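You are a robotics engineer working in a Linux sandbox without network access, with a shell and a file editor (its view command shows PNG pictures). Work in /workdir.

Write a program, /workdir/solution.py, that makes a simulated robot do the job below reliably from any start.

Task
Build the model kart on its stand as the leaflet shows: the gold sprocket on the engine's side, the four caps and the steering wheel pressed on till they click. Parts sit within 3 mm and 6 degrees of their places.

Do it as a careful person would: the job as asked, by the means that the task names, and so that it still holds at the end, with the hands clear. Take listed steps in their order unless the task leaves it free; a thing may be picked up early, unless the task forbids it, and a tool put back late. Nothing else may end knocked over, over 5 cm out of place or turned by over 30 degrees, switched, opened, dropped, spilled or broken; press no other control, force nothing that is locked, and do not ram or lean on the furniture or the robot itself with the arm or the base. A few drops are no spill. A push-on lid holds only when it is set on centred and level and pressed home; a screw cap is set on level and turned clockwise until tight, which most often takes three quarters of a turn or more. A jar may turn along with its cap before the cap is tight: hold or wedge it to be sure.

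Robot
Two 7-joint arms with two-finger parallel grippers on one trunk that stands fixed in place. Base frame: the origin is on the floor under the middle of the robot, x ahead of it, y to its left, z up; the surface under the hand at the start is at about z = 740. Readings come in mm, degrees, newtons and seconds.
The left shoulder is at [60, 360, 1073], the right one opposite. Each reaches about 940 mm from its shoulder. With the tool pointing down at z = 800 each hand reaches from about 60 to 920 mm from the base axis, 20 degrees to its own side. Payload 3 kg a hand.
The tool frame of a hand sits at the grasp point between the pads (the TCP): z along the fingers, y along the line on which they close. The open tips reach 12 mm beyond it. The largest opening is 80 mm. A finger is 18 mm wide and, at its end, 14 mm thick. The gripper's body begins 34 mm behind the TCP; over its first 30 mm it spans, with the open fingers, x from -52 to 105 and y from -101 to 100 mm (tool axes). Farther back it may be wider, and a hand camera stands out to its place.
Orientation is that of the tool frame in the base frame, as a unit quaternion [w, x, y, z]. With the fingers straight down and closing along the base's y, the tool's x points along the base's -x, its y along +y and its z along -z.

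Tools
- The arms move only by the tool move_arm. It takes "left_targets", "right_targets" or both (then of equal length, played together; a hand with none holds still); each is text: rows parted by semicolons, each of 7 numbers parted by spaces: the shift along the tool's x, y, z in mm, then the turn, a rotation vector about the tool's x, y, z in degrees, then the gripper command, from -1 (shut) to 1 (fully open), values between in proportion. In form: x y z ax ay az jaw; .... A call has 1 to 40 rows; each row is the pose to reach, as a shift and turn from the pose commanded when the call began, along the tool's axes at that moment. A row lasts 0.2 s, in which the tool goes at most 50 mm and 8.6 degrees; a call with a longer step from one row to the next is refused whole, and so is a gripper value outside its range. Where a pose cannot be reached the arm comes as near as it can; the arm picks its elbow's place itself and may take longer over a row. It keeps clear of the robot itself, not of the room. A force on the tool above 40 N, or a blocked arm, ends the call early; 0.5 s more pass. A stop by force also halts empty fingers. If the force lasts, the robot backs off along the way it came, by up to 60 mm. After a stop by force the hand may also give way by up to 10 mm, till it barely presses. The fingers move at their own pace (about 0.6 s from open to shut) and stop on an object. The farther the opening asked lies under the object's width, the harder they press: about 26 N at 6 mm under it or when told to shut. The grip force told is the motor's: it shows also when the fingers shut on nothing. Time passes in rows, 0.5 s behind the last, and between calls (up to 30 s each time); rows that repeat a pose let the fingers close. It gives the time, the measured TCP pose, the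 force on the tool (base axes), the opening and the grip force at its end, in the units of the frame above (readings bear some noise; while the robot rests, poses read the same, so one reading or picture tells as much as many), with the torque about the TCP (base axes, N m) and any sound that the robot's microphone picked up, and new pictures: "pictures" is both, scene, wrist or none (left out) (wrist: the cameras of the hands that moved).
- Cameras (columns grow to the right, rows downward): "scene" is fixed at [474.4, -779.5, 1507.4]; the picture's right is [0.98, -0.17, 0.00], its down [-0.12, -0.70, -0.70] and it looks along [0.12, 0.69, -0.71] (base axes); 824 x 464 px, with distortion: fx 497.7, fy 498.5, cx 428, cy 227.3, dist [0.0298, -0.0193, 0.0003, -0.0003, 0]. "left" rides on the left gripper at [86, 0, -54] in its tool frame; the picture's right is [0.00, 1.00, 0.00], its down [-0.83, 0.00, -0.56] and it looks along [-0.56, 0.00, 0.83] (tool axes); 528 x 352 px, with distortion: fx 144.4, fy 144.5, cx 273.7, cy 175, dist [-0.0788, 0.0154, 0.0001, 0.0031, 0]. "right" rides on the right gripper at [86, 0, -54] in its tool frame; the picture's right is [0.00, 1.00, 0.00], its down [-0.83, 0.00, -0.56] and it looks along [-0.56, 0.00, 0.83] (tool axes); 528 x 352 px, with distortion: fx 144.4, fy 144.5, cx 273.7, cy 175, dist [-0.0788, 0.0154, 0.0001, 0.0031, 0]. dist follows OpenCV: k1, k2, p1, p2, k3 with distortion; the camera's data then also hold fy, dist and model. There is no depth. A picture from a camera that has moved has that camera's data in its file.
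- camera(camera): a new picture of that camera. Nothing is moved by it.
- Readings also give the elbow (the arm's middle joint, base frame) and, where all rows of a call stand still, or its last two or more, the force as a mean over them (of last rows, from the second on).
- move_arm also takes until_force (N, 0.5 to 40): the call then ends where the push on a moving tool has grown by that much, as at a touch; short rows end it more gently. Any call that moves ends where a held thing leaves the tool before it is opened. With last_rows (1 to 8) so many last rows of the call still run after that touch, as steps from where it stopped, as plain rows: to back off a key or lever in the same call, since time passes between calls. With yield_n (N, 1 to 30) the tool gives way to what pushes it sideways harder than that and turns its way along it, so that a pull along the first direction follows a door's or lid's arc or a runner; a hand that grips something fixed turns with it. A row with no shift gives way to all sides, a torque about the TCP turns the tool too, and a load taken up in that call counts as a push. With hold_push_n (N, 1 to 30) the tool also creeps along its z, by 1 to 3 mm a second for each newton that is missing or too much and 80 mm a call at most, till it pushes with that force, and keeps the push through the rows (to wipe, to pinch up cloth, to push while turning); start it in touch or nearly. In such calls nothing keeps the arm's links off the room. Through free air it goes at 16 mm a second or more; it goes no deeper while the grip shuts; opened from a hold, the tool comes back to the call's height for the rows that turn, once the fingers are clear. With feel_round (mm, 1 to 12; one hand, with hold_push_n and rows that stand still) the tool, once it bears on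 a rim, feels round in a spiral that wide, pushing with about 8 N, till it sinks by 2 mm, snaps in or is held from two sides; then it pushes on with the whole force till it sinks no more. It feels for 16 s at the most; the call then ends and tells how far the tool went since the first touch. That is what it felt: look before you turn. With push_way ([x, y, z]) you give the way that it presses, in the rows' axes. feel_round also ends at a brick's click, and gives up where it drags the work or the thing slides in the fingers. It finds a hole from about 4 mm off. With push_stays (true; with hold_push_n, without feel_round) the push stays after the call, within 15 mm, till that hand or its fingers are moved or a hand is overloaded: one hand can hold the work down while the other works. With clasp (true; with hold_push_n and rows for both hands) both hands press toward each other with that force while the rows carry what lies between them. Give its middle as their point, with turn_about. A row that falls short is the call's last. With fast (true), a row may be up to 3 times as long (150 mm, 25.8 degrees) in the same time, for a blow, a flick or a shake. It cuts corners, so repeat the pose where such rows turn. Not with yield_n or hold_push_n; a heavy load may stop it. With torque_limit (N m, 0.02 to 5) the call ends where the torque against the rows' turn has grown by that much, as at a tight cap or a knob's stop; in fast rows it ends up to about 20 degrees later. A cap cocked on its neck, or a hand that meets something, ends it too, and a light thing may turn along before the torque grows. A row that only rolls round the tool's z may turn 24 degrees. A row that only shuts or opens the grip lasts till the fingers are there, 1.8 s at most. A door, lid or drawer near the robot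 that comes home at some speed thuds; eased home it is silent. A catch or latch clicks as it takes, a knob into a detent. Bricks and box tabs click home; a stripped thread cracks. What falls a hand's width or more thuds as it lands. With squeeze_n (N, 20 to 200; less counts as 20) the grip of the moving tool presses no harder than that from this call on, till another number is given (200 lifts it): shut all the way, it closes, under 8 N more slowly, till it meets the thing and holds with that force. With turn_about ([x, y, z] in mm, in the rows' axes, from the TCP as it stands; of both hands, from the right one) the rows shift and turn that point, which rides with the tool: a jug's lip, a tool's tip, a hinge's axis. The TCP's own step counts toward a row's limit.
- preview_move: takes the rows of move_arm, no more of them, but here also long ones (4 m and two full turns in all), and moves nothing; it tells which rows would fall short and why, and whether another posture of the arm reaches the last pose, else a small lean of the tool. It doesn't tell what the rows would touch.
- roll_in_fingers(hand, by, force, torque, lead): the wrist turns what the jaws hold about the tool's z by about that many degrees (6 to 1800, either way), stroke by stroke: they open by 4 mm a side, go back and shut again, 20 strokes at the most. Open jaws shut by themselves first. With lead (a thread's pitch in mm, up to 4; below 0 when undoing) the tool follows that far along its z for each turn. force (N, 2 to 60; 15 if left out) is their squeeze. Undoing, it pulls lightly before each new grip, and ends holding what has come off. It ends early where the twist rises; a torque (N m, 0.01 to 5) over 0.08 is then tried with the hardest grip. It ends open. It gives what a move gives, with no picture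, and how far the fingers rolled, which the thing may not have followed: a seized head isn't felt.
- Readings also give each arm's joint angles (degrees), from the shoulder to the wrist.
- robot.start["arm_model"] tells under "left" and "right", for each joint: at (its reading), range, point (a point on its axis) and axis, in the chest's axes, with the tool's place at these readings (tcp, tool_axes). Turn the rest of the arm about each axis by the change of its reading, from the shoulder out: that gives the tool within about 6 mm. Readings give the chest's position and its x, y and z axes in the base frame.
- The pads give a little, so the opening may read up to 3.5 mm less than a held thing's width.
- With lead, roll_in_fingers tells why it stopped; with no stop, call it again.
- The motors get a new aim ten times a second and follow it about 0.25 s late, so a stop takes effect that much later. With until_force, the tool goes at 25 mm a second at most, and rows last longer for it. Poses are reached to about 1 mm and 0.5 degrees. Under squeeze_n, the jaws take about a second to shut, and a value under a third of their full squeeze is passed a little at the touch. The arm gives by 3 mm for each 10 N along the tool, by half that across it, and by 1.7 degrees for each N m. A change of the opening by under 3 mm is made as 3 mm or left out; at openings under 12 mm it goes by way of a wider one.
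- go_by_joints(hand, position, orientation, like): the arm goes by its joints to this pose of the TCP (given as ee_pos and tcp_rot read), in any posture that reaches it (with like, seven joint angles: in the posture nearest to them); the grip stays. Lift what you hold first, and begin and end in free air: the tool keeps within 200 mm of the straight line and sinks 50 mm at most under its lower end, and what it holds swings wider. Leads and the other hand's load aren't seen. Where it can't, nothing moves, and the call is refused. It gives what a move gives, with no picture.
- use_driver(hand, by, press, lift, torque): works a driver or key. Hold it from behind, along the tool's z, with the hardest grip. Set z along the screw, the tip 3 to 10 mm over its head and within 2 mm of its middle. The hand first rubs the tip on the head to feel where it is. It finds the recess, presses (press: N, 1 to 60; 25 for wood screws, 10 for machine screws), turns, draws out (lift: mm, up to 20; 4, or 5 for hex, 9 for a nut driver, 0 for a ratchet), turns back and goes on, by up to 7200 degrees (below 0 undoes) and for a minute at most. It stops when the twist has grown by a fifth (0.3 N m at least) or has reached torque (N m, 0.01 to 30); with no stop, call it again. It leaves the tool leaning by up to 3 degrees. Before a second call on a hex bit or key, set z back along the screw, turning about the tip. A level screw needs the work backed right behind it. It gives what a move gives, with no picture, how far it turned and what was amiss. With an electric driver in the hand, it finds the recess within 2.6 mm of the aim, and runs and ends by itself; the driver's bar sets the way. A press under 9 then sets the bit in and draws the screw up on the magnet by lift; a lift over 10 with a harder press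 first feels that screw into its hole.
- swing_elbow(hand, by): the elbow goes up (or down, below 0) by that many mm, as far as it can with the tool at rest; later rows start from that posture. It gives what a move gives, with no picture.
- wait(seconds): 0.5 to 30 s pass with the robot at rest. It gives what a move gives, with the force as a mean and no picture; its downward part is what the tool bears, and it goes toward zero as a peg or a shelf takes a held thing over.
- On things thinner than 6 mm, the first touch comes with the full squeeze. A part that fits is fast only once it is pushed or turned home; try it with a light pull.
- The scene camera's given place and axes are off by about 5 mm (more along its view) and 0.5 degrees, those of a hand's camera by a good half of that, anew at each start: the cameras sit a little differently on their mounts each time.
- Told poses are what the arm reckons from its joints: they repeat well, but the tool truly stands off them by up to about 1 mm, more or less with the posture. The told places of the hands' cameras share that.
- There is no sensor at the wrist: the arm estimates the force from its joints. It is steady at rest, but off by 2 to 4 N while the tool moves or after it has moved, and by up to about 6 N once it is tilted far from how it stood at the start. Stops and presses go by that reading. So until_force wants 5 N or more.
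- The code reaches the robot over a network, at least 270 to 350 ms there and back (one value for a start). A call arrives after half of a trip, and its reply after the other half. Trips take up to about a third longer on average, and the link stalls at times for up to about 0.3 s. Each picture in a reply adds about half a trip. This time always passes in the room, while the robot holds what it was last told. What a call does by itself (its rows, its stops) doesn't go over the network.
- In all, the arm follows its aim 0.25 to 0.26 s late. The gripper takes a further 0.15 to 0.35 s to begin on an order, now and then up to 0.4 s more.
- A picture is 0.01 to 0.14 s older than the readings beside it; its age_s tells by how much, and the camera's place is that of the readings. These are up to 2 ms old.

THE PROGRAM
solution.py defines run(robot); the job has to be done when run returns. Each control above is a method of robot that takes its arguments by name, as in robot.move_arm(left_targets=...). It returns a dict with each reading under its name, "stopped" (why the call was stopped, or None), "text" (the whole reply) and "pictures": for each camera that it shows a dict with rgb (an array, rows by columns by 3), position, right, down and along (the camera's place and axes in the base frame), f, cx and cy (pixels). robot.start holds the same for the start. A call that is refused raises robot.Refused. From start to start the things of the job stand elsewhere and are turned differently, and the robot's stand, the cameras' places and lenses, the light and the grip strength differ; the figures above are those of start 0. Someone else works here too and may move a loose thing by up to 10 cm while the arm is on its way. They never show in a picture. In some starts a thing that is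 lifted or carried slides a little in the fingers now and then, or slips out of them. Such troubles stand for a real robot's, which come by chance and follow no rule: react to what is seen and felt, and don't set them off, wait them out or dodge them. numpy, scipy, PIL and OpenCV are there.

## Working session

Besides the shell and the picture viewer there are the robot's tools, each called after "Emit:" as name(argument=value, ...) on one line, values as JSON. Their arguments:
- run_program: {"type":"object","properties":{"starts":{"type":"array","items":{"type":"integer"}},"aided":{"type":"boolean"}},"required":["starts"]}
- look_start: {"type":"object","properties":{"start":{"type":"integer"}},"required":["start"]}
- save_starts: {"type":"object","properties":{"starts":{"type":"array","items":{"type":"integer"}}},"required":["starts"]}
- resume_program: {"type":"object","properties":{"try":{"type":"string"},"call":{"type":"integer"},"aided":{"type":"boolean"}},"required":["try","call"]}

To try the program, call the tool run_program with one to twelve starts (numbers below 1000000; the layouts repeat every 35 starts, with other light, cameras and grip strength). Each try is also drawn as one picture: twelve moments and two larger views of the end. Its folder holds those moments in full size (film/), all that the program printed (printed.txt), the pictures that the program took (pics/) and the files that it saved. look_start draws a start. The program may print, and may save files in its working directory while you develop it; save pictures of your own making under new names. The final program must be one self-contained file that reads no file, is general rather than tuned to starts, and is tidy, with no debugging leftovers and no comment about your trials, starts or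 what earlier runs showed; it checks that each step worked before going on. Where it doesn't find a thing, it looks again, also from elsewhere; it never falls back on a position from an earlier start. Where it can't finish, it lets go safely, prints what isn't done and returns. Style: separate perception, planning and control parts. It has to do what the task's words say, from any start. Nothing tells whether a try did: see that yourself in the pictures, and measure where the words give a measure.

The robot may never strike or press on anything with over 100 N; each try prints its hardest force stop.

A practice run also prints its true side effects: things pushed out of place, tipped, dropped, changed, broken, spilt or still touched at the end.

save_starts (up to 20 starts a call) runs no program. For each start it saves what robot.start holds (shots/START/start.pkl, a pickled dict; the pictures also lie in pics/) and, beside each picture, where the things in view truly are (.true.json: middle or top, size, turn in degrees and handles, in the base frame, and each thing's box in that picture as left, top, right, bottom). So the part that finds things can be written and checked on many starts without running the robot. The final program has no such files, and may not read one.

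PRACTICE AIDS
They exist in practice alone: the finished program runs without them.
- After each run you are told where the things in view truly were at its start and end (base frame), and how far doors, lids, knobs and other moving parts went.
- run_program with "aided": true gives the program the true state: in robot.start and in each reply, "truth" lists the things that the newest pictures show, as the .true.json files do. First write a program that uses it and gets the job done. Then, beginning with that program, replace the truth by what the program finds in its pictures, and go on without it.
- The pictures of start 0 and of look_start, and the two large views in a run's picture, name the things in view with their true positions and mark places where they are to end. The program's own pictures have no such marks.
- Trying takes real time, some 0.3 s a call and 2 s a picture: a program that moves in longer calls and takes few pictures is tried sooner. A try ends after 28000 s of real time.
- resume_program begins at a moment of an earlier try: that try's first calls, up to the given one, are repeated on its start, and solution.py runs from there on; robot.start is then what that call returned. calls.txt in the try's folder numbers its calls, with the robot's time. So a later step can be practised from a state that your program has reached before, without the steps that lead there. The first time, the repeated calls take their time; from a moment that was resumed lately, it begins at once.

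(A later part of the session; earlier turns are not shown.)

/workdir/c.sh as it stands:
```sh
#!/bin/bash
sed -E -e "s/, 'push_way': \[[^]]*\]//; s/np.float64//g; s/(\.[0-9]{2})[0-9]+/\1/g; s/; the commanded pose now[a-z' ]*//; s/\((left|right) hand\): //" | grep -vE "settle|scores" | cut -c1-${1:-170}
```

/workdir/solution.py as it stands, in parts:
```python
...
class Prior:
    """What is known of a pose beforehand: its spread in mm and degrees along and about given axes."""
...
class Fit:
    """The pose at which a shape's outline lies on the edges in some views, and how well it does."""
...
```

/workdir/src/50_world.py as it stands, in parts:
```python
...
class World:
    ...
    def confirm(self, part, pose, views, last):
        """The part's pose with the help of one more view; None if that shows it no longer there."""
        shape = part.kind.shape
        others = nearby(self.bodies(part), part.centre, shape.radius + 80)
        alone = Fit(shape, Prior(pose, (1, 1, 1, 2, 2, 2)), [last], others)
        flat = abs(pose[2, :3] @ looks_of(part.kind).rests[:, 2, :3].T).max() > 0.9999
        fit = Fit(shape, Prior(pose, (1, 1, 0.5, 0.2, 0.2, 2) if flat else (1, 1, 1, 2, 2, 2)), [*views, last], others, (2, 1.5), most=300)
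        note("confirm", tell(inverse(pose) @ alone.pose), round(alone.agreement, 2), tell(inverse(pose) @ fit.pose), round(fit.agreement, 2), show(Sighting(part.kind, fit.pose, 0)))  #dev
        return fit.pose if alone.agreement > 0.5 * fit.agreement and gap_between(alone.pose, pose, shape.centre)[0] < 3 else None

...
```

```bash
cd /workdir && cat src/90_builder.py src/80_arms.py; cat build.sh ev.sh devtail.py
```

```text
# ======================================================================================
# Control: building
# ======================================================================================

ATTEMPTS, ROUNDS = 12, 3


class Outcome(enum.Enum):
    """How an attempt ends."""
    FITTED = "the part is at its place"
    MOVED = "things may lie otherwise now"
    REFUSED = "the part wouldn't go on"
    STUCK = "there is nothing to be tried"


class Builder:
    """Fits the parts in the leaflet's order; one that won't go is tried again after the others."""

    def __init__(self, robot):
        self.world, self.arms = World(), Arms(robot)
        self.pilot = Pilot(self.arms, self.world)
        self.scout = Scout(self.pilot)
        self.handler = Handler(self.scout)

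    def build(self):
        self.scout.first_survey()
        for _ in range(ROUNDS):
            visits = collections.Counter()
            while jobs := [(kind, place) for kind, place in self.world.ready_places() if visits[id(place)] < 2]:
                kind, place = jobs[0]
                visits[id(place)] += 1 if self.fit(kind, place) else 2
            if self.scout.check_kart() and not self.world.open_places():
                return

    def fit(self, kind, place):
        """Works at one place; tells whether it is filled, or has to wait for a part that has come off."""
        shunned = []
        for _ in range(ATTEMPTS):
            outcome = Outcome.MOVED
            with contextlib.suppress(Slip):
                outcome = self.attempt(kind, place, shunned)
            self.handler.empty_hand()
            if outcome is Outcome.FITTED:
                self.world.fitted.append((kind, place))
                checkpoint(self)  #dev
                return True
            if outcome is Outcome.STUCK:
                return False
            if outcome is Outcome.REFUSED and not self.scout.check_kart():
                return True
        return False

    def choose(self, kind, place):
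        """The loose part of this kind that is easiest to bring to the place and a carry for that, as far as there are any."""
        for offset in ((0, 0, 0), (-60, 55, 0), None):
            parts = [part for part in self.world.loose if part.kind is kind]
            if parts:
                plans = [(part, self.pilot.planner(part).direct(part.pose, self.world.chassis @ place)) for part in parts]
                return min(plans, key=lambda pair: np.inf if pair[1] is None else pair[1].cost)
            if offset is not None:
                self.scout.survey(offset)
        return None, None

    def attempt(self, kind, place, shunned):
        """Looks at a part for the place and makes its next carry."""
        part, guess = self.choose(kind, place)
        if part is None:
            return Outcome.STUCK
        if self.make_way(part, self.world.chassis @ place):
            return Outcome.MOVED
        views, goal = self.scout.examine(part, guess and guess.pick), self.world.chassis @ place
        if views is None:
            return Outcome.MOVED
        if part.is_at(goal) and not kind.clicks:
            self.world.loose.remove(part)
            return Outcome.FITTED
        plan = self.pilot.planner(part, shunned=shunned).next_carry(goal)
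        note("plan", part.kind.name, plan and (plan.pick.hand, plan.final, plan.onward is not None, round(plan.cost, 1), plan.width, plan.pick.opening, plan.put.opening, tell(plan.pick.tool), tell(inverse(plan.put.pose) @ plan.put.tool)))  #dev
        if plan is None:
            return Outcome.MOVED if self.make_room(part, goal) else Outcome.STUCK
        if not self.handler.pick(part, plan, views):
            shunned.append(plan.pick.tool)
        elif plan.onward is not None:
            self.handler.hand_over(plan)
        elif (stop := self.handler.stop_for(plan.put)) is not None:
            if plan.final:
                shunned.append(stop.tool)
                return Outcome.FITTED if self.handler.insert(stop) else Outcome.REFUSED
            self.handler.set_down(stop)
        return Outcome.MOVED

    def make_room(self, part, goal):
        """Takes up a part that hems this one in or lies at its goal; tells whether it did."""
        world = self.world
        seated = {Sighting(kind, world.chassis @ place, 0): place for kind, place in world.removable()}
        near = neighbours(part, part.pose, [*world.loose, *seated])
        near += [other for other in neighbours(part, goal, world.loose) if other not in near]

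        def hopeless(*gone):
            bodies = world.bodies(part, *(seated.get(other, other) for other in gone))
            return self.pilot.planner(part, bodies=bodies).next_carry(goal) is None

        for other in sorted(near, key=hopeless) if near and not hopeless(*near) else ():
            note("make room", other.kind.name)  #dev
            if other in seated:
                world.take_off(seated[other], other)
            if self.take_up(other):
                return True
        return False

    def withdraw(self):
        """Puts down what is still held and takes the hands away."""
        with contextlib.suppress(Trouble):
            self.handler.empty_hand()
        for hand in list(self.pilot.out):
            with contextlib.suppress(Slip):
                self.pilot.park(hand)

    def make_way(self, part, goal):
        """Takes up a part that would be hemmed in once this one is at its goal; tells whether it did."""
        world, places = self.world, dict(self.world.open_places())
        for other in neighbours(part, goal, world.loose):
            planner = self.pilot.planner(other, bodies=[*world.bodies(part, other), (part.kind.shape, goal)])
            plan = planner.direct(other.pose, world.chassis @ places[other.kind])
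            note("make way?", other.kind.name, plan and round(plan.cost, 1))  #dev
            if (plan is None or plan.cost > EASY_COST) and self.take_up(other):
                return True
        return False

    def take_up(self, part):
        """Picks a part up so that it can be laid aside; tells whether that worked."""
        views = self.scout.examine(part)
        plan = None if views is None else self.pilot.planner(part).out_of_the_way()
        return plan is not None and self.handler.pick(part, plan, views)


def run(robot):
    builder = Builder(robot)
    try:
        builder.build()
    except (Trouble, robot.Refused) as trouble:
        print("Stopped:", trouble)
    builder.withdraw()
    left = [kind.name for kind, _ in builder.world.open_places()]
    print("Not fitted: " + ", ".join(left) if left else "The kart is built.")
# ======================================================================================
# Control: the arms
# ======================================================================================

TOUCH, MOST_ROWS = 7.0, 40
SOUNDS = {"snap": 1, "click": 1, "pop": -1}


class Slip(Exception):
    """What a hand held has left its fingers or moved in them."""


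class Arms:
    """Moves the hands and keeps the newest readings; clicks counts the push fits heard to go home and not to come off."""

    def __init__(self, robot):
        self.robot = robot
        self.biases = dict.fromkeys(HANDS, np.zeros(3))
        self._read(robot.start)
        self.pairs = {hand: [(self.pose(hand), camera_pose(robot.start["pictures"][hand]))] for hand in HANDS}
        self.mounts = {hand: mount_of(self.pairs[hand])[0] for hand in HANDS}
        self.kinematics = {hand: Kinematics(robot.start, hand) for hand in HANDS}
        self.asked = dict.fromkeys(HANDS, FULL_OPENING)
        self.held_widths = {}
        self.clicks = 0

    def _read(self, reply):
        self.reply = reply
        self.poses = {hand: shift(*self.biases[hand]) @ self._told_pose(hand) for hand in HANDS}

    def _told_pose(self, hand):
        w, x, y, z = self.reply[hand + "_tcp_rot"]
        return frame(self.reply[hand + "_ee_pos"], Rotation.from_quat([x, y, z, w]).as_matrix())

    def _moved(self, hand, reply):
        self._read(reply)
        self.clicks += sum(change * reply.get("heard", "").count(sound) for sound, change in SOUNDS.items())
        if hand in self.held_widths and abs(self.opening(hand) - self.held_widths[hand]) > 3:
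            self.held_widths[hand] = self.opening(hand)
            raise Slip
        return not reply["stopped"]

    def align(self):
        """Brings the hands' readings into line with the told places of their cameras."""
        for hand in HANDS:
            self.mounts[hand], self.biases[hand] = mount_of(self.pairs[hand])
        self._read(self.reply)

    def pose(self, hand):
        return self.poses[hand]

    def opening(self, hand):
        return self.reply[hand + "_grip_width"]

    def joints(self, hand):
        return np.array(self.reply[hand + "_joint angles"])

    def is_at(self, hand, goal, slack=3.0):
        distance, angle = gap_between(self.pose(hand), goal)
        return distance < slack and angle < 0.7 * slack

    def _rows(self, hand, steps, **options):
        jaw = 2 * self.asked[hand] / FULL_OPENING - 1
        rows = np.c_[steps[:, :3, 3], rotvec(steps), np.full(len(steps), jaw)]
        text = "; ".join(" ".join(f"{value:.3f}" for value in row) for row in rows)
        return self._moved(hand, self.robot.move_arm(**{hand + "_targets": text}, **options))

    def glide(self, hand, *goals, step=42.0, swing=7.5, rest=0, **options):
        """Goes in straight lines through the goals and rests for some rows, unless something stops it."""
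        while goals:
            poses = in_steps([self.pose(hand), *goals], step, swing) + [goals[-1]] * rest
            poses, goals = poses[:MOST_ROWS], poses[MOST_ROWS:]
            if not self._rows(hand, inverse(self.pose(hand)) @ poses, **options) or not self.is_at(hand, poses[-1], 5):
                return

    def creep(self, hand, goal, step=4.0, force=TOUCH):
        """Goes slowly and stops at a touch; tells whether it got to the goal."""
        self.glide(hand, goal, step=step, swing=3, rest=1, until_force=force)
        return self.is_at(hand, goal, 2)

    def set_opening(self, hand, opening):
        self.held_widths.pop(hand, None)
        self.asked[hand] = opening
        self._rows(hand, np.eye(4)[None])

    def grip(self, hand, width):
        """Shuts the fingers; tells whether they hold something of that width."""
        self.set_opening(hand, 0)
        if -3 < self.opening(hand) - width < 2.5:
            self.held_widths[hand] = self.opening(hand)
        return hand in self.held_widths

    def push_down(self, hand, force, rows, **options):
        down = (self.pose(hand)[:3, :3].T @ -UP).tolist()
        self._rows(hand, np.array([np.eye(4)] * rows), hold_push_n=force, push_way=down, **options)

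    def go_by_joints(self, hand, goal):
        x, y, z, w = Rotation.from_matrix(goal[:3, :3]).as_quat()
        like = self.kinematics[hand].solve([goal])[0][0]
        try:
            self._moved(hand, self.robot.go_by_joints(hand=hand, position=goal[:3, 3].tolist(),
                                                      orientation=[w, x, y, z], like=like.tolist()))
        except self.robot.Refused:
            return False
        return self.is_at(hand, goal, 5)

    def is_mirrored(self, hand):
        """Whether the shoulder has turned round, which leaves its first joint little room."""
        return abs(self.joints(hand)[2]) > 100

    def raise_elbow(self, hand):
        """Takes the elbow back up if it has wandered to one side."""
        usual = self.kinematics[hand].solve([self.pose(hand)])[0][0]
        if abs(usual[4] - self.joints(hand)[4]) > 45:
            note("elbow", hand, usual.round(), self.joints(hand).round(), self.reply[hand + "_elbow"])  #dev
            with contextlib.suppress(self.robot.Refused):
                self._moved(hand, self.robot.swing_elbow(hand=hand, by=300))
            note("      now", self.joints(hand).round(), self.reply[hand + "_elbow"])  #dev

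    def shoot(self, hand):
        """A picture from a hand's camera, and the opening of its fingers."""
        picture = self.robot.camera(camera=hand)["pictures"][hand]
        self.pairs[hand].append((self._told_pose(hand), camera_pose(picture)))
        note("      settle", tell(inverse(self.poses[hand]) @ camera_pose(picture) @ inverse(self.mounts[hand])), picture["age_s"])  #dev
        self.poses[hand] = camera_pose(picture) @ inverse(self.mounts[hand])
        return picture, self.opening(hand)


class Pilot:
    """Takes the hands through free air; the one that isn't working is parked."""

    def __init__(self, arms, world):
        self.arms, self.world = arms, world
        self.out = set(HANDS)

    def planner(self, part=None, **options):
        return Planner(self.world, self.arms.kinematics, part, **options)

    def park(self, hand):
        """Takes an empty hand out of the way."""
        self._travel(hand, parking(hand), hand_probes(self.arms.opening(hand)))
        self.out.discard(hand)

    def go(self, hand, goal, load=np.zeros((0, 3)), alone=True):
        """Brings the hand, with the points of its load, to the goal; tells whether it got there."""
        for other in self.out - {hand} if alone else ():
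            self.park(other)
        self.out.add(hand)
        probes = np.vstack([hand_probes(self.arms.opening(hand)), finger_probes(np.array(self.arms.asked[hand])), load])
        return self._travel(hand, goal, probes)

    def _travel(self, hand, goal, probes):
        if self.arms.is_mirrored(hand):
            self._unwind(hand, goal)
        self.arms.raise_elbow(hand)
        return self._follow(hand, goal, probes) or (self._unwind(hand, goal) and self._follow(hand, goal, probes))

    def _follow(self, hand, goal, probes):
        arms = self.arms
        room = self.planner().room if self.world.chassis is not None else None
        arms.glide(hand, *route(arms.kinematics[hand], room, arms.pose(hand), arms.joints(hand), goal, probes), rest=1)
        return arms.is_at(hand, goal, 5)

    def _unwind(self, hand, goal):
        """Goes up into free air, and there by its joints into a posture that suits the goal."""
        note("go failed", hand, gap_between(self.arms.pose(hand), goal), self.arms.joints(hand))  #dev
        arms, kinematics = self.arms, self.arms.kinematics[hand]
        eased = shift(z=50) @ kinematics.eased(arms.pose(hand), arms.joints(hand))
        arms.glide(hand, eased, in_free_air(kinematics, eased))
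        return arms.pose(hand)[2, 3] > FREE_HEIGHT - 60 and arms.go_by_joints(hand, in_free_air(kinematics, goal))


#!/bin/bash
# ./build.sh [stop_at] : kart.py and dev solution.py ; ./build.sh final : clean solution.py
cd /workdir; cat src/*.py devtail.py > kart.py
if [ "$1" = final ]; then cat src/*.py | grep -v '#dev$' > solution.py; else (cat kart.py; echo "STOP_AT = ${1:-99}") > solution.py; fi
#!/bin/bash
# ./ev.sh RUNPREFIX : events of interest
for d in runs/$1*; do
  echo "== $d snaps $(grep -c "snap'" $d/log.txt) plans $(grep -c '^plan' $d/log.txt) $(grep '^END' $d/log.txt)"
  awk '/^   #/{n=$1} /^=====/{k=$2$3} /^(SLIP|fell|hindered|make room|elbow|pick failed|go failed|replanning|hand over|Traceback|plan .* None$|examine .* None$)|inspect.* False|40 N|thud|blocked|missing \[./{print n,k,$0} /^plan [a-z ]* \(.[a-z]*., False/{print n,k,"regrasp",$0}' $d/log.txt | sed -E 's/ survey .* missing/ missing/; s/regrasp plan [a-z ]*\(.([lr])[a-z]*., False, ([TF])[a-z]*, ([0-9.]*).*/regrasp \1 \2 \3/; s/ at [-0-9. ]*yaw.*//; s/ +#[0-9]+ t[0-9]+ move//; s/->.*(40 N|thud|blocked).*/\1/' | ./c.sh ${2:-100} | head -${3:-14}
done


# ---- dev tail ----
import os, pickle, time, traceback, resource
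_log = {}
def note(*a):
    if 'f' in _log: print(*a, file=_log['f'], flush=True)
def tell(p): return '[%.1f %.1f %.1f | %.1f %.1f %.1f]' % (*p[:3, 3], *rotvec(p))
def show(p):
    s = 'at %.1f %.1f %.1f yaw %.0f tilt %.0f' % (*p.centre, np.degrees(np.arctan2(p.pose[1, 0], p.pose[0, 0])), tilt_of(p.pose))
    T = [t for t in _log.get('truth') or [] if p.kind.name.split()[-1] in t['name'] and np.linalg.norm(p.centre - t['centre']) < 25]
    if T:
        t = min(T, key=lambda t: np.linalg.norm(p.centre - t['centre'])); s += ' TRUE %s %s yaw %s tilt %s' % (t['name'][-5:], np.round(t['centre'] - p.centre, 1), t['yaw'], t['tilt'])
    return s
class Proxy:
    def __init__(s, robot): s.robot, s.start, s.Refused, s.n = robot, robot.start, robot.Refused, 0
    def __getattr__(s, name):
        def call(**k):
            r = getattr(s.robot, name)(**k); s.n += 1; h = k.get('hand') or k.get('camera') or ('left' if 'left_targets' in k else 'right')
            if r.get('truth'): _log['truth'] = r['truth']
            o = {a: b for a, b in k.items() if 'targets' not in a and a not in ('position', 'orientation', 'like', 'push_way')}
            rows = k.get(h + '_targets', '').count(';') + 1; extra = {a: b for a, b in r.items() if (a not in s.start or a == 'heard') and a != 'pictures' and 'joints allow' not in a and 'mean force' not in a and 'stopped in' not in a and 'stops so' not in a}
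            if name != 'camera': note('   #%d t%.0f %s %s %dr %s -> %s F%s w%.1f %s %s' % (s.n, r['time'], name[:4], h[0], rows, o or '', r[h + '_ee_pos'], r[h + '_wrist_force'], r[h + '_grip_width'], (r['stopped'] or '').replace('the force on the tool changed by as much as was asked', 'TOUCH').replace('stopped in ', '')[:70], extra or ''))
            else: note('   #%d pic %s' % (s.n, h[0]))
            return r
        return call
def checkpoint(b):
    w = b.world; n = b.arms.robot.n
    pickle.dump(dict(n=n, cameras=w.cameras, chassis=w.chassis, ground=w.ground.pose, leaflet=w.leaflet, loose=[(p.kind.name, p.pose, p.score) for p in w.loose], fitted=[(k.name, p) for k, p in w.fitted], kin=b.arms.kinematics, asked=b.arms.asked, out=b.pilot.out) and
        dict(n=n, cameras={h: {a: v for a, v in vars(c).items() if a != 'sources'} for h, c in w.cameras.items()}, chassis=w.chassis, ground=w.ground.pose, leaflet=w.leaflet, loose=[(p.kind.name, p.pose, p.score) for p in w.loose], fitted=[(k.name, p) for k, p in w.fitted], start=_log['start'], biases=b.arms.biases, asked=b.arms.asked, out=b.pilot.out), open('state%d.pkl' % n, 'wb'))
    note('== checkpoint', n, 'fitted', len(w.fitted), 'real %.0f cpu %.0f MB %.0f' % (time.time() - _log['t0'], time.process_time(), resource.getrusage(0).ru_maxrss / 1024))
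def restore(w, d):
    K = {k.name: k for k in BUILD_ORDER}
    for h, c in d['cameras'].items():
        cam = w.cameras[h] = Camera.__new__(Camera); vars(cam).update(c)
        flat = (np.stack(np.meshgrid(*map(np.arange, FLAT_SIZE)), axis=-1) - FLAT_MIDDLE) / FLAT_FOCAL; cam.sources = cam.project(np.dstack([flat, np.ones(flat.shape[:2])])).astype(np.float32)
    w.chassis, w.ground, w.leaflet = d['chassis'], Ground(d['ground']), d['leaflet']; w.loose = [Sighting(K[n], p, s) for n, p, s in d['loose']]
    w.fitted = [(K[n], min(K[n].places, key=lambda q: np.abs(q - p).sum())) for n, p in d['fitted']]
Arms._pose0 = staticmethod(lambda r, h: frame(r[h + '_ee_pos'], Rotation.from_quat(np.roll(r[h + '_tcp_rot'], -1)).as_matrix()))
Slip.__init__ = lambda s: note('SLIP')
_run, _first, _fit = run, Scout.first_survey, Builder.fit
def run(robot):
    _log.update(f=open('log.txt', 'w'), t0=time.time()); P = Proxy(robot); d = None
    if robot.start['time'] > 1:
        d = pickle.load(open(open('/workdir/resume.txt').read().strip(), 'rb')); P.n = d['n']; P.start = {**d['start'], **robot.start}; P.start['pictures'] = {h: dict(position=(m := Arms._pose0(P.start, h) @ d['cameras'][h]['in_tool'])[:3, 3], right=m[:3, 0], down=m[:3, 1], along=m[:3, 2]) for h in HANDS}
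    _log['start'] = {k: P.start[k] for k in ('arm_model', 'chest position', 'chest axes')}
    def first(s):
        if d is None:
            _first(s); note('mounts', *(tell(m) for m in s.arms.mounts.values()), *(b.round(2) for b in s.arms.biases.values())); note('survey', tell(s.world.chassis), [(p.kind.name, round(p.score, 2), round(tilt_of(p.pose))) for p in s.world.loose if p.score < 1 or not p.upright], 'missing', [k.name for k in BUILD_ORDER if s.world.missing(k)]); checkpoint(s)
        else: restore(s.world, d); s.arms.asked, s.pilot.out, s.arms.biases = d['asked'], d['out'], d['biases']; s.arms.mounts = {h: c.in_tool for h, c in s.world.cameras.items()}; s.arms._read(s.arms.reply)
    def fit(s, kind, place):
        if not any(k is kind and p is place for k, p in s.world.fitted):
            if len(s.world.fitted) >= STOP_AT: raise Trouble('dev stop')
            note('=====', kind.name); return _fit(s, kind, place)
    Scout.first_survey, Builder.fit = first, fit
    try: _run(P)
    except Exception: note(traceback.format_exc()); print(traceback.format_exc()[-600:])
    note('END real %.0f cpu %.0f' % (time.time() - _log['t0'], time.process_time()))
import numpy as _np; _np.set_printoptions(legacy='1.25')
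```

```bash
cd /workdir && python - <<'E'
import re
p='src/50_world.py'; s=open(p).read()
old="""        fit = Fit(shape, Prior(pose, (1, 1, 0.5, 0.2, 0.2, 2) if flat else (1, 1, 1, 2, 2, 2)), [*views, last], others, (2, 1.5), most=300)
"""
new="""        spread = (1, 1, 0.5, 0.2, 0.2, 2) if flat else (1, 1, 1, 2, 2, 2)
        fit = Fit(shape, Prior(pose, spread), [*views, last], others, (2, 1.5), most=300)
"""
assert old in s
open(p,'w').write(s.replace(old,new))
E
sed -i 's/hindered|make room|/hindered|make room|make way|/; s/thud|blocked|missing/thud|blocked|pop|missing/' ev.sh; ./build.sh; python lint.py; ./build.sh; tail -3 solution.py
```

```text
unused globals []
unused methods [] unused attrs []
unknown attrs ['append', 'values']
lines 2780 long []
    note('END real %.0f cpu %.0f' % (time.time() - _log['t0'], time.process_time()))
import numpy as _np; _np.set_printoptions(legacy='1.25')
STOP_AT = 99
```

Emit:
run_program(starts=[95,96,97,98,99,100,101,102,103], aided=true)

```text
start 95: the program ran to its end; ended at 991 s after 482 calls; force stops 0; side effects: none; picture: runs/028_start95/film.png
truly, at the start (base frame, mm): kart rear axle middle [693.0, 185.0, 770.0], turned -90.0 degrees; kart front wheel middle [750.0, -235.0, 769.0], turned -90.0 degrees; side pod middle [506.0, 68.0, 761.0], turned -90.0 degrees; kart front wheel middle [784.0, -181.0, 768.0], turned -9.0 degrees; side pod middle [505.0, -108.0, 761.0], turned -90.0 degrees; kart seat middle [792.0, 35.0, 779.0], turned -112.0 degrees; kart engine middle [658.0, 264.0, 772.0], turned -133.0 degrees; kart radiator middle [567.0, 240.0, 775.0], turned -96.0 degrees; kart silencer middle [579.0, 425.0, 748.0], turned 85.0 degrees; steering column middle [663.0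, -287.0, 776.0], turned -39.0 degrees; kart fuel tank middle [758.0, -119.0, 766.0], turned 125.0 degrees; number panel middle [669.0, -185.0, 777.0], turned -93.0 degrees; nose cone middle [645.0, -471.0, 751.0], turned 110.0 degrees; kart rear bumper middle [763.0, 340.0, 764.0], turned -35.0 degrees; axle cap middle [520.0, 297.0, 756.0], turned -110.0 degrees; kingpin cap middle [707.0, -210.0, 756.0], turned 177.0 degrees
truly, at the end (base frame, mm): kart rear axle middle [645.0, 65.0, 781.0], turned -90.0 degrees; kart front wheel middle [707.0, -97.0, 779.0], turned -90.0 degrees; side pod middle [572.0, -14.0, 779.0], turned 90.0 degrees; kart front wheel middle [584.0, -97.0, 779.0], turned 90.0 degrees; side pod middle [719.0, -13.0, 779.0], turned -90.0 degrees; kart seat middle [645.0, 19.0, 797.0], turned -90.0 degrees; kart engine middle [605.0, 18.0, 790.0], turned -89.0 degrees; kart radiator middle [686.0, 17.0, 793.0], turned 90.0 degrees; kart silencer middle [644.0, 94.0, 784.0], turned -90.0 degrees; steering column middle [645.0, -37.0, 794.0], turned -90.0 degrees; kart fuel tank middle [646.0, -70.0, 784.0], turned -90.0 degrees; number panel middle [645.0, -103.0, 795.0], turned -90.0 degrees; nose cone middle [646.0, -141.0, 779.0], turned -89.0 degrees; kart rear bumper middle [645.0, 118.0, 782.0], turned 90.0 degrees; axle cap middle [691.0, 65.0, 792.0], turned -90.0 degrees; kingpin cap middle [693.0, -96.0, 793.0], turned 58.0 degrees
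The kart is built.

start 96: the program ran to its end; ended at 1446 s after 679 calls; force stops 0; side effects: none; picture: runs/028_start96/film.png
truly, at the start (base frame, mm): kart rear axle middle [738.0, 22.0, 770.0], turned 163.0 degrees; kart front wheel middle [724.0, -198.0, 768.0], turned -114.0 degrees; side pod middle [456.0, 68.0, 761.0], turned -90.0 degrees; kart front wheel middle [626.0, -214.0, 768.0], turned 97.0 degrees; side pod middle [455.0, -108.0, 761.0], turned -90.0 degrees; kart seat middle [775.0, 256.0, 776.0], turned -21.0 degrees; kart engine middle [606.0, 256.0, 772.0], turned 84.0 degrees; kart radiator middle [699.0, 440.0, 747.0], turned 117.0 degrees; kart silencer middle [553.0, 303.0, 766.0], turned -87.0 degrees; steering column middle [654.0, -327.0, 776.0], turned -122.0 degrees; kart fuel tank middle [729.0, -299.0, 766.0], turned 57.0 degrees; number panel middle [543.0, -345.0, 777.0], turned 21.0 degrees; nose cone middle [581.0, -452.0, 759.0], turned -27.0 degrees; kart rear bumper middle [716.0, 338.0, 764.0], turned 93.0 degrees; axle cap middle [434.0, 345.0, 756.0], turned 121.0 degrees; kingpin cap middle [520.0, -299.0, 756.0], turned 34.0 degrees
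truly, at the end (base frame, mm): kart rear axle middle [594.0, 64.0, 781.0], turned -90.0 degrees; kart front wheel middle [656.0, -97.0, 779.0], turned -90.0 degrees; side pod middle [521.0, -14.0, 779.0], turned 90.0 degrees; kart front wheel middle [533.0, -97.0, 779.0], turned 90.0 degrees; side pod middle [668.0, -13.0, 779.0], turned -90.0 degrees; kart seat middle [595.0, 19.0, 797.0], turned -90.0 degrees; kart engine middle [555.0, 18.0, 790.0], turned -89.0 degrees; kart radiator middle [635.0, 18.0, 793.0], turned -90.0 degrees; kart silencer middle [594.0, 93.0, 784.0], turned -90.0 degrees; steering column middle [595.0, -37.0, 794.0], turned -90.0 degrees; kart fuel tank middle [595.0, -70.0, 784.0], turned 90.0 degrees; number panel middle [594.0, -103.0, 795.0], turned -90.0 degrees; nose cone middle [594.0, -141.0, 779.0], turned -90.0 degrees; kart rear bumper middle [595.0, 117.0, 782.0], turned -90.0 degrees; axle cap middle [641.0, 64.0, 792.0], turned -90.0 degrees; kingpin cap middle [547.0, -97.0, 793.0], turned 140.0 degrees
The kart is built.

start 97: the program ran to its end; ended at 1477 s after 780 calls; force stops 0; side effects: none; picture: runs/028_start97/film.png
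truly, at the start (base frame, mm): kart rear axle middle [694.0, 124.0, 760.0], turned -3.0 degrees; kart front wheel middle [569.0, -230.0, 768.0], turned 36.0 degrees; side pod middle [306.0, 68.0, 761.0], turned -90.0 degrees; kart front wheel middle [500.0, -181.0, 768.0], turned -9.0 degrees; side pod middle [305.0, -108.0, 761.0], turned -90.0 degrees; kart seat middle [561.0, 277.0, 779.0], turned -90.0 degrees; kart engine middle [501.0, 305.0, 772.0], turned -119.0 degrees; kart radiator middle [469.0, 412.0, 765.0], turned 106.0 degrees; kart silencer middle [287.0, 337.0, 766.0], turned -84.0 degrees; steering column middle [456.0, -284.0, 776.0], turned -155.0 degrees; kart fuel tank middle [511.0, -264.0, 766.0], turned 144.0 degrees; number panel middle [400.0, -301.0, 777.0], turned -3.0 degrees; nose cone middle [431.0, -475.0, 756.0], turned 8.0 degrees; kart rear bumper middle [495.0, 365.0, 764.0], turned -90.0 degrees; axle cap middle [421.0, 424.0, 747.0], turned -138.0 degrees; kingpin cap middle [572.0, -160.0, 756.0], turned -22.0 degrees
truly, at the end (base frame, mm): kart rear axle middle [694.0, 124.0, 760.0], turned -3.0 degrees; kart front wheel middle [384.0, -95.0, 779.0], turned 90.0 degrees; side pod middle [519.0, -13.0, 779.0], turned -90.0 degrees; kart front wheel middle [506.0, -96.0, 779.0], turned -90.0 degrees; side pod middle [372.0, -13.0, 779.0], turned 90.0 degrees; kart seat middle [445.0, 20.0, 797.0], turned -90.0 degrees; kart engine middle [405.0, 19.0, 790.0], turned -90.0 degrees; kart radiator middle [486.0, 18.0, 793.0], turned 90.0 degrees; kart silencer middle [445.0, 94.0, 784.0], turned -90.0 degrees; steering column middle [445.0, -36.0, 794.0], turned -90.0 degrees; kart fuel tank middle [446.0, -68.0, 784.0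], turned 90.0 degrees; number panel middle [445.0, -102.0, 795.0], turned -90.0 degrees; nose cone middle [445.0, -141.0, 779.0], turned -90.0 degrees; kart rear bumper middle [445.0, 118.0, 782.0], turned -90.0 degrees; axle cap middle [421.0, 424.0, 747.0], turned -138.0 degrees; kingpin cap middle [493.0, -96.0, 793.0], turned -22.0 degrees
Not fitted: rear axle, axle cap, axle cap

start 98: the program ran to its end; ended at 956 s after 489 calls; force stops 0; side effects: none; picture: runs/028_start98/film.png
truly, at the start (base frame, mm): kart rear axle middle [693.0, 285.0, 770.0], turned -90.0 degrees; kart front wheel middle [773.0, -94.0, 768.0], turned 72.0 degrees; side pod middle [506.0, 168.0, 761.0], turned -90.0 degrees; kart front wheel middle [786.0, -1.0, 768.0], turned 122.0 degrees; side pod middle [505.0, -8.0, 761.0], turned -90.0 degrees; kart seat middle [761.0, 377.0, 779.0], turned -90.0 degrees; kart engine middle [683.0, 373.0, 772.0], turned -90.0 degrees; kart radiator middle [555.0, 401.0, 775.0], turned -59.0 degrees; kart silencer middle [482.0, 340.0, 766.0], turned -2.0 degrees; steering column middle [704.0, -191.0, 776.0], turned -42.0 degrees; kart fuel tank middle [750.0, -173.0, 766.0], turned 123.0 degrees; number panel middle [613.0, -189.0, 777.0], turned -165.0 degrees; nose cone middle [685.0, -362.0, 751.0], turned -88.0 degrees; kart rear bumper middle [684.0, 488.0, 764.0], turned -106.0 degrees; axle cap middle [468.0, 423.0, 752.0], turned 6.0 degrees; kingpin cap middle [637.0, -249.0, 756.0], turned -162.0 degrees
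truly, at the end (base frame, mm): kart rear axle middle [646.0, 165.0, 781.0], turned -90.0 degrees; kart front wheel middle [707.0, 3.0, 779.0], turned -90.0 degrees; side pod middle [572.0, 86.0, 779.0], turned 90.0 degrees; kart front wheel middle [584.0, 4.0, 779.0], turned 90.0 degrees; side pod middle [719.0, 86.0, 779.0], turned -90.0 degrees; kart seat middle [646.0, 119.0, 797.0], turned -90.0 degrees; kart engine middle [606.0, 118.0, 790.0], turned -89.0 degrees; kart radiator middle [686.0, 118.0, 793.0], turned 90.0 degrees; kart silencer middle [646.0, 193.0, 784.0], turned -90.0 degrees; steering column middle [646.0, 63.0, 794.0], turned -90.0 degrees; kart fuel tank middle [646.0, 30.0, 784.0], turned -90.0 degrees; number panel middle [646.0, -3.0, 795.0], turned -91.0 degrees; nose cone middle [646.0, -41.0, 779.0], turned -89.0 degrees; kart rear bumper middle [646.0, 217.0, 782.0], turned 90.0 degrees; axle cap middle [600.0, 165.0, 792.0], turned -90.0 degrees; kingpin cap middle [597.0, 4.0, 793.0], turned 137.0 degrees
The kart is built.

start 99: the program ran to its end; ended at 1412 s after 764 calls; force stops 0; side effects: none; picture: runs/028_start99/film.png
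truly, at the start (base frame, mm): kart rear axle middle [643.0, 185.0, 770.0], turned -90.0 degrees; kart front wheel middle [700.0, -235.0, 769.0], turned -90.0 degrees; side pod middle [412.0, -11.0, 751.0], turned 92.0 degrees; kart front wheel middle [626.0, -252.0, 768.0], turned -30.0 degrees; side pod middle [559.0, -334.0, 761.0], turned -150.0 degrees; kart seat middle [807.0, 57.0, 764.0], turned -175.0 degrees; kart engine middle [600.0, 316.0, 772.0], turned -84.0 degrees; kart radiator middle [431.0, 393.0, 775.0], turned -166.0 degrees; kart silencer middle [535.0, 365.0, 766.0], turned -97.0 degrees; steering column middle [635.0, -315.0, 776.0], turned -90.0 degrees; kart fuel tank middle [736.0, -163.0, 766.0], turned 115.0 degrees; number panel middle [674.0, -185.0, 777.0], turned -153.0 degrees; nose cone middle [538.0, -464.0, 757.0], turned -139.0 degrees; kart rear bumper middle [688.0, 386.0, 764.0], turned -95.0 degrees; axle cap middle [526.0, 250.0, 756.0], turned -88.0 degrees; kingpin cap middle [706.0, -276.0, 756.0], turned 148.0 degrees
truly, at the end (base frame, mm): kart rear axle middle [595.0, 65.0, 781.0], turned -90.0 degrees; kart front wheel middle [533.0, -96.0, 779.0], turned 90.0 degrees; side pod middle [522.0, -13.0, 779.0], turned 90.0 degrees; kart front wheel middle [656.0, -96.0, 779.0], turned -89.0 degrees; side pod middle [668.0, -13.0, 779.0], turned -90.0 degrees; kart seat middle [807.0, 57.0, 764.0], turned -175.0 degrees; kart engine middle [555.0, 19.0, 790.0], turned -90.0 degrees; kart radiator middle [636.0, 18.0, 793.0], turned -92.0 degrees; kart silencer middle [595.0, 94.0, 784.0], turned -90.0 degrees; steering column middle [594.0, -36.0, 794.0], turned -90.0 degrees; kart fuel tank middle [595.0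, -69.0, 784.0], turned 91.0 degrees; number panel middle [595.0, -103.0, 795.0], turned -90.0 degrees; nose cone middle [594.0, -141.0, 779.0], turned -90.0 degrees; kart rear bumper middle [595.0, 118.0, 782.0], turned 90.0 degrees; axle cap middle [641.0, 65.0, 792.0], turned 90.0 degrees; kingpin cap middle [643.0, -96.0, 793.0], turned 162.0 degrees
Not fitted: seat

start 100: the program ran to its end; ended at 1219 s after 602 calls; force stops 0; side effects: none; picture: runs/028_start100/film.png
truly, at the start (base frame, mm): kart rear axle middle [793.0, 285.0, 770.0], turned -90.0 degrees; kart front wheel middle [718.0, -228.0, 768.0], turned 43.0 degrees; side pod middle [606.0, 168.0, 761.0], turned -90.0 degrees; kart front wheel middle [763.0, -135.0, 769.0], turned -90.0 degrees; side pod middle [605.0, -8.0, 761.0], turned -90.0 degrees; kart seat middle [902.0, 195.0, 779.0], turned -136.0 degrees; kart engine middle [744.0, 385.0, 772.0], turned -58.0 degrees; kart radiator middle [675.0, 345.0, 775.0], turned -144.0 degrees; kart silencer middle [600.0, 371.0, 766.0], turned -111.0 degrees; steering column middle [808.0, -189.0, 776.0], turned -92.0 degrees; kart fuel tank middle [877.0, -231.0, 766.0], turned -52.0 degrees; number panel middle [850.0, -82.0, 777.0], turned 45.0 degrees; nose cone middle [789.0, -389.0, 751.0], turned 92.0 degrees; kart rear bumper middle [802.0, 516.0, 761.0], turned -45.0 degrees; axle cap middle [702.0, 509.0, 753.0], turned 59.0 degrees; kingpin cap middle [837.0, -150.0, 756.0], turned -174.0 degrees
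truly, at the end (base frame, mm): kart rear axle middle [747.0, 164.0, 781.0], turned -90.0 degrees; kart front wheel middle [685.0, 4.0, 779.0], turned 90.0 degrees; side pod middle [673.0, 87.0, 779.0], turned 90.0 degrees; kart front wheel middle [809.0, 3.0, 779.0], turned -90.0 degrees; side pod middle [820.0, 86.0, 779.0], turned -90.0 degrees; kart seat middle [747.0, 119.0, 797.0], turned -89.0 degrees; kart engine middle [707.0, 118.0, 790.0], turned -90.0 degrees; kart radiator middle [788.0, 118.0, 793.0], turned -90.0 degrees; kart silencer middle [747.0, 194.0, 784.0], turned -90.0 degrees; steering column middle [747.0, 63.0, 794.0], turned -90.0 degrees; kart fuel tank middle [747.0, 31.0, 784.0], turned -90.0 degrees; number panel middle [747.0, -3.0, 795.0], turned -90.0 degrees; nose cone middle [747.0, -41.0, 779.0], turned -90.0 degrees; kart rear bumper middle [747.0, 218.0, 782.0], turned -89.0 degrees; axle cap middle [701.0, 164.0, 792.0], turned -90.0 degrees; kingpin cap middle [699.0, 3.0, 793.0], turned -93.0 degrees
The kart is built.

start 101: the program ran to its end; ended at 993 s after 502 calls; force stops 0; side effects: none; picture: runs/028_start101/film.png
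truly, at the start (base frame, mm): kart rear axle middle [643.0, 235.0, 770.0], turned -90.0 degrees; kart front wheel middle [693.0, -147.0, 768.0], turned -177.0 degrees; side pod middle [456.0, 118.0, 761.0], turned -90.0 degrees; kart front wheel middle [613.0, -185.0, 769.0], turned -90.0 degrees; side pod middle [456.0, -58.0, 761.0], turned -90.0 degrees; kart seat middle [711.0, 327.0, 779.0], turned -90.0 degrees; kart engine middle [633.0, 323.0, 772.0], turned -90.0 degrees; kart radiator middle [557.0, 409.0, 775.0], turned 137.0 degrees; kart silencer middle [412.0, 238.0, 756.0], turned 15.0 degrees; steering column middle [595.0, -229.0, 776.0], turned -178.0 degrees; kart fuel tank middle [736.0, -248.0, 766.0], turned 7.0 degrees; number panel middle [577.0, -279.0, 777.0], turned 11.0 degrees; nose cone middle [616.0, -390.0, 761.0], turned -150.0 degrees; kart rear bumper middle [696.0, 469.0, 761.0], turned 143.0 degrees; axle cap middle [424.0, 380.0, 754.0], turned 18.0 degrees; kingpin cap middle [634.0, -138.0, 756.0], turned 43.0 degrees
truly, at the end (base frame, mm): kart rear axle middle [595.0, 114.0, 781.0], turned -90.0 degrees; kart front wheel middle [534.0, -46.0, 779.0], turned 90.0 degrees; side pod middle [522.0, 36.0, 779.0], turned 90.0 degrees; kart front wheel middle [657.0, -46.0, 779.0], turned -89.0 degrees; side pod middle [669.0, 37.0, 779.0], turned -90.0 degrees; kart seat middle [595.0, 70.0, 797.0], turned -89.0 degrees; kart engine middle [555.0, 68.0, 790.0], turned -90.0 degrees; kart radiator middle [636.0, 68.0, 793.0], turned 90.0 degrees; kart silencer middle [595.0, 144.0, 784.0], turned 90.0 degrees; steering column middle [595.0, 13.0, 794.0], turned -90.0 degrees; kart fuel tank middle [595.0, -19.0, 784.0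], turned 89.0 degrees; number panel middle [595.0, -53.0, 795.0], turned -90.0 degrees; nose cone middle [596.0, -91.0, 779.0], turned -89.0 degrees; kart rear bumper middle [595.0, 167.0, 782.0], turned 90.0 degrees; axle cap middle [549.0, 115.0, 792.0], turned 90.0 degrees; kingpin cap middle [643.0, -46.0, 793.0], turned 58.0 degrees
The kart is built.

start 102: the program ran to its end; ended at 986 s after 498 calls; force stops 0; side effects: none; picture: runs/028_start102/film.png
truly, at the start (base frame, mm): kart rear axle middle [743.0, 135.0, 770.0], turned -90.0 degrees; kart front wheel middle [813.0, -210.0, 768.0], turned 67.0 degrees; side pod middle [556.0, 18.0, 761.0], turned -90.0 degrees; kart front wheel middle [713.0, -285.0, 769.0], turned -90.0 degrees; side pod middle [555.0, -158.0, 761.0], turned -90.0 degrees; kart seat middle [900.0, 215.0, 769.0], turned 175.0 degrees; kart engine middle [766.0, 224.0, 772.0], turned 176.0 degrees; kart radiator middle [580.0, 224.0, 775.0], turned -35.0 degrees; kart silencer middle [502.0, 236.0, 748.0], turned -41.0 degrees; steering column middle [733.0, -335.0, 776.0], turned 139.0 degrees; kart fuel tank middle [794.0, -376.0, 766.0], turned -102.0 degrees; number panel middle [643.0, -335.0, 777.0], turned -6.0 degrees; nose cone middle [625.0, -437.0, 761.0], turned 106.0 degrees; kart rear bumper middle [722.0, 338.0, 764.0], turned 55.0 degrees; axle cap middle [569.0, 322.0, 756.0], turned 132.0 degrees; kingpin cap middle [762.0, -183.0, 756.0], turned -161.0 degrees
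truly, at the end (base frame, mm): kart rear axle middle [696.0, 14.0, 781.0], turned -90.0 degrees; kart front wheel middle [634.0, -147.0, 779.0], turned 90.0 degrees; side pod middle [622.0, -63.0, 779.0], turned 90.0 degrees; kart front wheel middle [757.0, -147.0, 779.0], turned -90.0 degrees; side pod middle [769.0, -64.0, 779.0], turned -90.0 degrees; kart seat middle [695.0, -31.0, 797.0], turned -90.0 degrees; kart engine middle [656.0, -32.0, 790.0], turned -90.0 degrees; kart radiator middle [737.0, -33.0, 793.0], turned -90.0 degrees; kart silencer middle [696.0, 43.0, 784.0], turned 90.0 degrees; steering column middle [695.0, -87.0, 794.0], turned -90.0 degrees; kart fuel tank middle [695.0, -119.0, 784.0], turned -90.0 degrees; number panel middle [696.0, -153.0, 795.0], turned -90.0 degrees; nose cone middle [695.0, -191.0, 779.0], turned -90.0 degrees; kart rear bumper middle [696.0, 67.0, 782.0], turned -90.0 degrees; axle cap middle [742.0, 14.0, 792.0], turned 90.0 degrees; kingpin cap middle [647.0, -147.0, 793.0], turned -88.0 degrees
The kart is built.

start 103: the program ran to its end; ended at 1446 s after 766 calls; force stops 0; side effects: none; picture: runs/028_start103/film.png
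truly, at the start (base frame, mm): kart rear axle middle [918.0, 123.0, 760.0], turned 1.0 degrees; kart front wheel middle [816.0, -118.0, 768.0], turned 94.0 degrees; side pod middle [556.0, 118.0, 761.0], turned -90.0 degrees; kart front wheel middle [713.0, -185.0, 769.0], turned -90.0 degrees; side pod middle [555.0, -58.0, 761.0], turned -90.0 degrees; kart seat middle [813.0, 306.0, 779.0], turned -168.0 degrees; kart engine middle [738.0, 297.0, 772.0], turned 116.0 degrees; kart radiator middle [514.0, 219.0, 765.0], turned 75.0 degrees; kart silencer middle [709.0, 476.0, 748.0], turned 67.0 degrees; steering column middle [714.0, -241.0, 776.0], turned 68.0 degrees; kart fuel tank middle [799.0, -276.0, 766.0], turned 13.0 degrees; number panel middle [681.0, -300.0, 777.0], turned -56.0 degrees; nose cone middle [665.0, -418.0, 752.0], turned -70.0 degrees; kart rear bumper middle [745.0, 415.0, 764.0], turned -90.0 degrees; axle cap middle [768.0, 466.0, 747.0], turned -165.0 degrees; kingpin cap middle [793.0, -216.0, 756.0], turned 179.0 degrees
truly, at the end (base frame, mm): kart rear axle middle [918.0, 123.0, 760.0], turned 1.0 degrees; kart front wheel middle [633.0, -47.0, 779.0], turned 90.0 degrees; side pod middle [622.0, 37.0, 779.0], turned 90.0 degrees; kart front wheel middle [757.0, -47.0, 779.0], turned -91.0 degrees; side pod middle [769.0, 36.0, 779.0], turned -90.0 degrees; kart seat middle [696.0, 69.0, 797.0], turned -90.0 degrees; kart engine middle [655.0, 68.0, 790.0], turned -91.0 degrees; kart radiator middle [737.0, 68.0, 793.0], turned 90.0 degrees; kart silencer middle [695.0, 144.0, 784.0], turned -91.0 degrees; steering column middle [695.0, 13.0, 794.0], turned -90.0 degrees; kart fuel tank middle [695.0, -19.0, 784.0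], turned 90.0 degrees; number panel middle [695.0, -53.0, 795.0], turned -90.0 degrees; nose cone middle [695.0, -91.0, 779.0], turned -90.0 degrees; kart rear bumper middle [696.0, 167.0, 782.0], turned -90.0 degrees; axle cap middle [768.0, 466.0, 747.0], turned -165.0 degrees; kingpin cap middle [647.0, -46.0, 793.0], turned -152.0 degrees
Not fitted: rear axle, axle cap, axle cap
```

```bash
cd /workdir; ./ev.sh 028 110 16 | grep -vE "elbow|fueltank inspect|missing \[\]"
```

```text
== runs/028_start100 snaps 5 plans 25 END real 1169 cpu 131
#50 rearaxle make way? seat 7.4
#68 rearaxle make way? side pod 1.2
#160 frontwheel make way? side pod 1.1
#219 kingpincap pick failed 13.8 15.07
#230 kingpincap pick failed 14.4 15.07
#249 kingpincap SLIP
#292 seat SLIP
#292 seat fell
#352 engine SLIP
#352 engine fell
#465 nosecone make way? number panel None
#526 rearbumper make way? side pod 4.2
== runs/028_start101 snaps 5 plans 21 END real 999 cpu 109
#50 rearaxle make way? side pod 1.3
#60 rearaxle SLIP
#60 rearaxle fell
#62 rearaxle make way? side pod 1.3
#111 axlecap regrasp l F 3.3
#166 frontwheel make way? side pod 1.0
#280 engine replanning 3.08 0.98
#426 rearbumper make way? side pod 3.8
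== runs/028_start102 snaps 5 plans 20 END real 977 cpu 107
#50 rearaxle make way? side pod 1.4
#122 frontwheel make way? kingpin cap 1.8
#122 frontwheel make way? front wheel 0.8
#143 frontwheel make way? side pod 1.0
#165 kingpincap make way? kingpin cap 2.1
#303 silencer regrasp l F 6.5
#426 rearbumper make way? side pod 3.8
== runs/028_start103 snaps 3 plans 18 END real 1254 cpu 165
#50  missing ['rear axle']
#152 frontwheel make way? front wheel 1.1
#172 frontwheel make way? side pod 1.1
#259 seat inspect seat 1 [0.1 0.2 0.8 | -0.2 -0.2 -0.2] 0.47 False
#333 silencer regrasp l F 7.2
#421 nosecone regrasp r F 7.6
#476 rearbumper make way? side pod 3.2
== runs/028_start95 snaps 5 plans 19 END real 945 cpu 103
#50 rearaxle make way? seat 1.5
#50 rearaxle make way? side pod 1.3
#115 frontwheel make way? fuel tank 0.8
#136 frontwheel make way? side pod 1.0
#156 kingpincap make way? fuel tank 0.8
#294 silencer go failed left (250.41, 90.11) [ 120.7   31.3 -143.5  146.9   20.6   60.9  -37.6]
#365 nosecone make way? number panel 0.8
#406 rearbumper make way? side pod 3.8
== runs/028_start96 snaps 5 plans 24 END real 1382 cpu 145
#50  missing ['seat']
#50 rearaxle make way? side pod 1.3
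#188 axlecap regrasp r F 6.9
#190 axlecap go failed right (37.58, 7.16) [ 88.   67.9 -37.6  69.5 164.8 -32.6  80.7]
#201 axlecap regrasp r F 7.3
#202 axlecap go failed right (742.54, 22.17) [  93.5   51.2 -122.2  145.1   43.5   73.8  -56.2]
#237 frontwheel make way? kingpin cap 1.7
#257 frontwheel make way? side pod 1.0
#404 radiator regrasp l F 4.8
#604 rearbumper make way? side pod 3.2
== runs/028_start97 snaps 3 plans 16 END real 1254 cpu 174
#50  missing ['rear axle']
#132 rearaxle go failed right (127.71, 0.21) [-73.7 -27.4 115.2 132.2  38.3  42.1  14.1]
#168 frontwheel make way? side pod 1.4
#172 frontwheel examine front wheel None
#176 frontwheel examine front wheel None
#187 frontwheel go failed left (129.02, 0.24) [-85.3 -32.1 119.1 124.8  40.2  46.1   7.3]
#228 frontwheel make way? side pod 1.4
#492 rearbumper make way? side pod 2.8
#602 rearaxle go failed right (128.37, 0.10) [-89.7 -26.1 121.9 129.   34.1  41.8   8.1]
#683 rearaxle go failed left (128.14, 0.43) [-85.1 -32.8 118.5 124.7  41.1  46.5   7.2]
== runs/028_start98 snaps 5 plans 20 END real 949 cpu 104
#50 rearaxle make way? side pod 1.2
#101 axlecap regrasp l F 2.7
#136 frontwheel make way? front wheel 1.1
#157 frontwheel make way? side pod 1.0
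#415 rearbumper make way? side pod 3.8
== runs/028_start99 snaps 5 plans 18 END real 1214 cpu 153
#50  missing ['seat']
#431 nosecone make way? number panel 0.8
```

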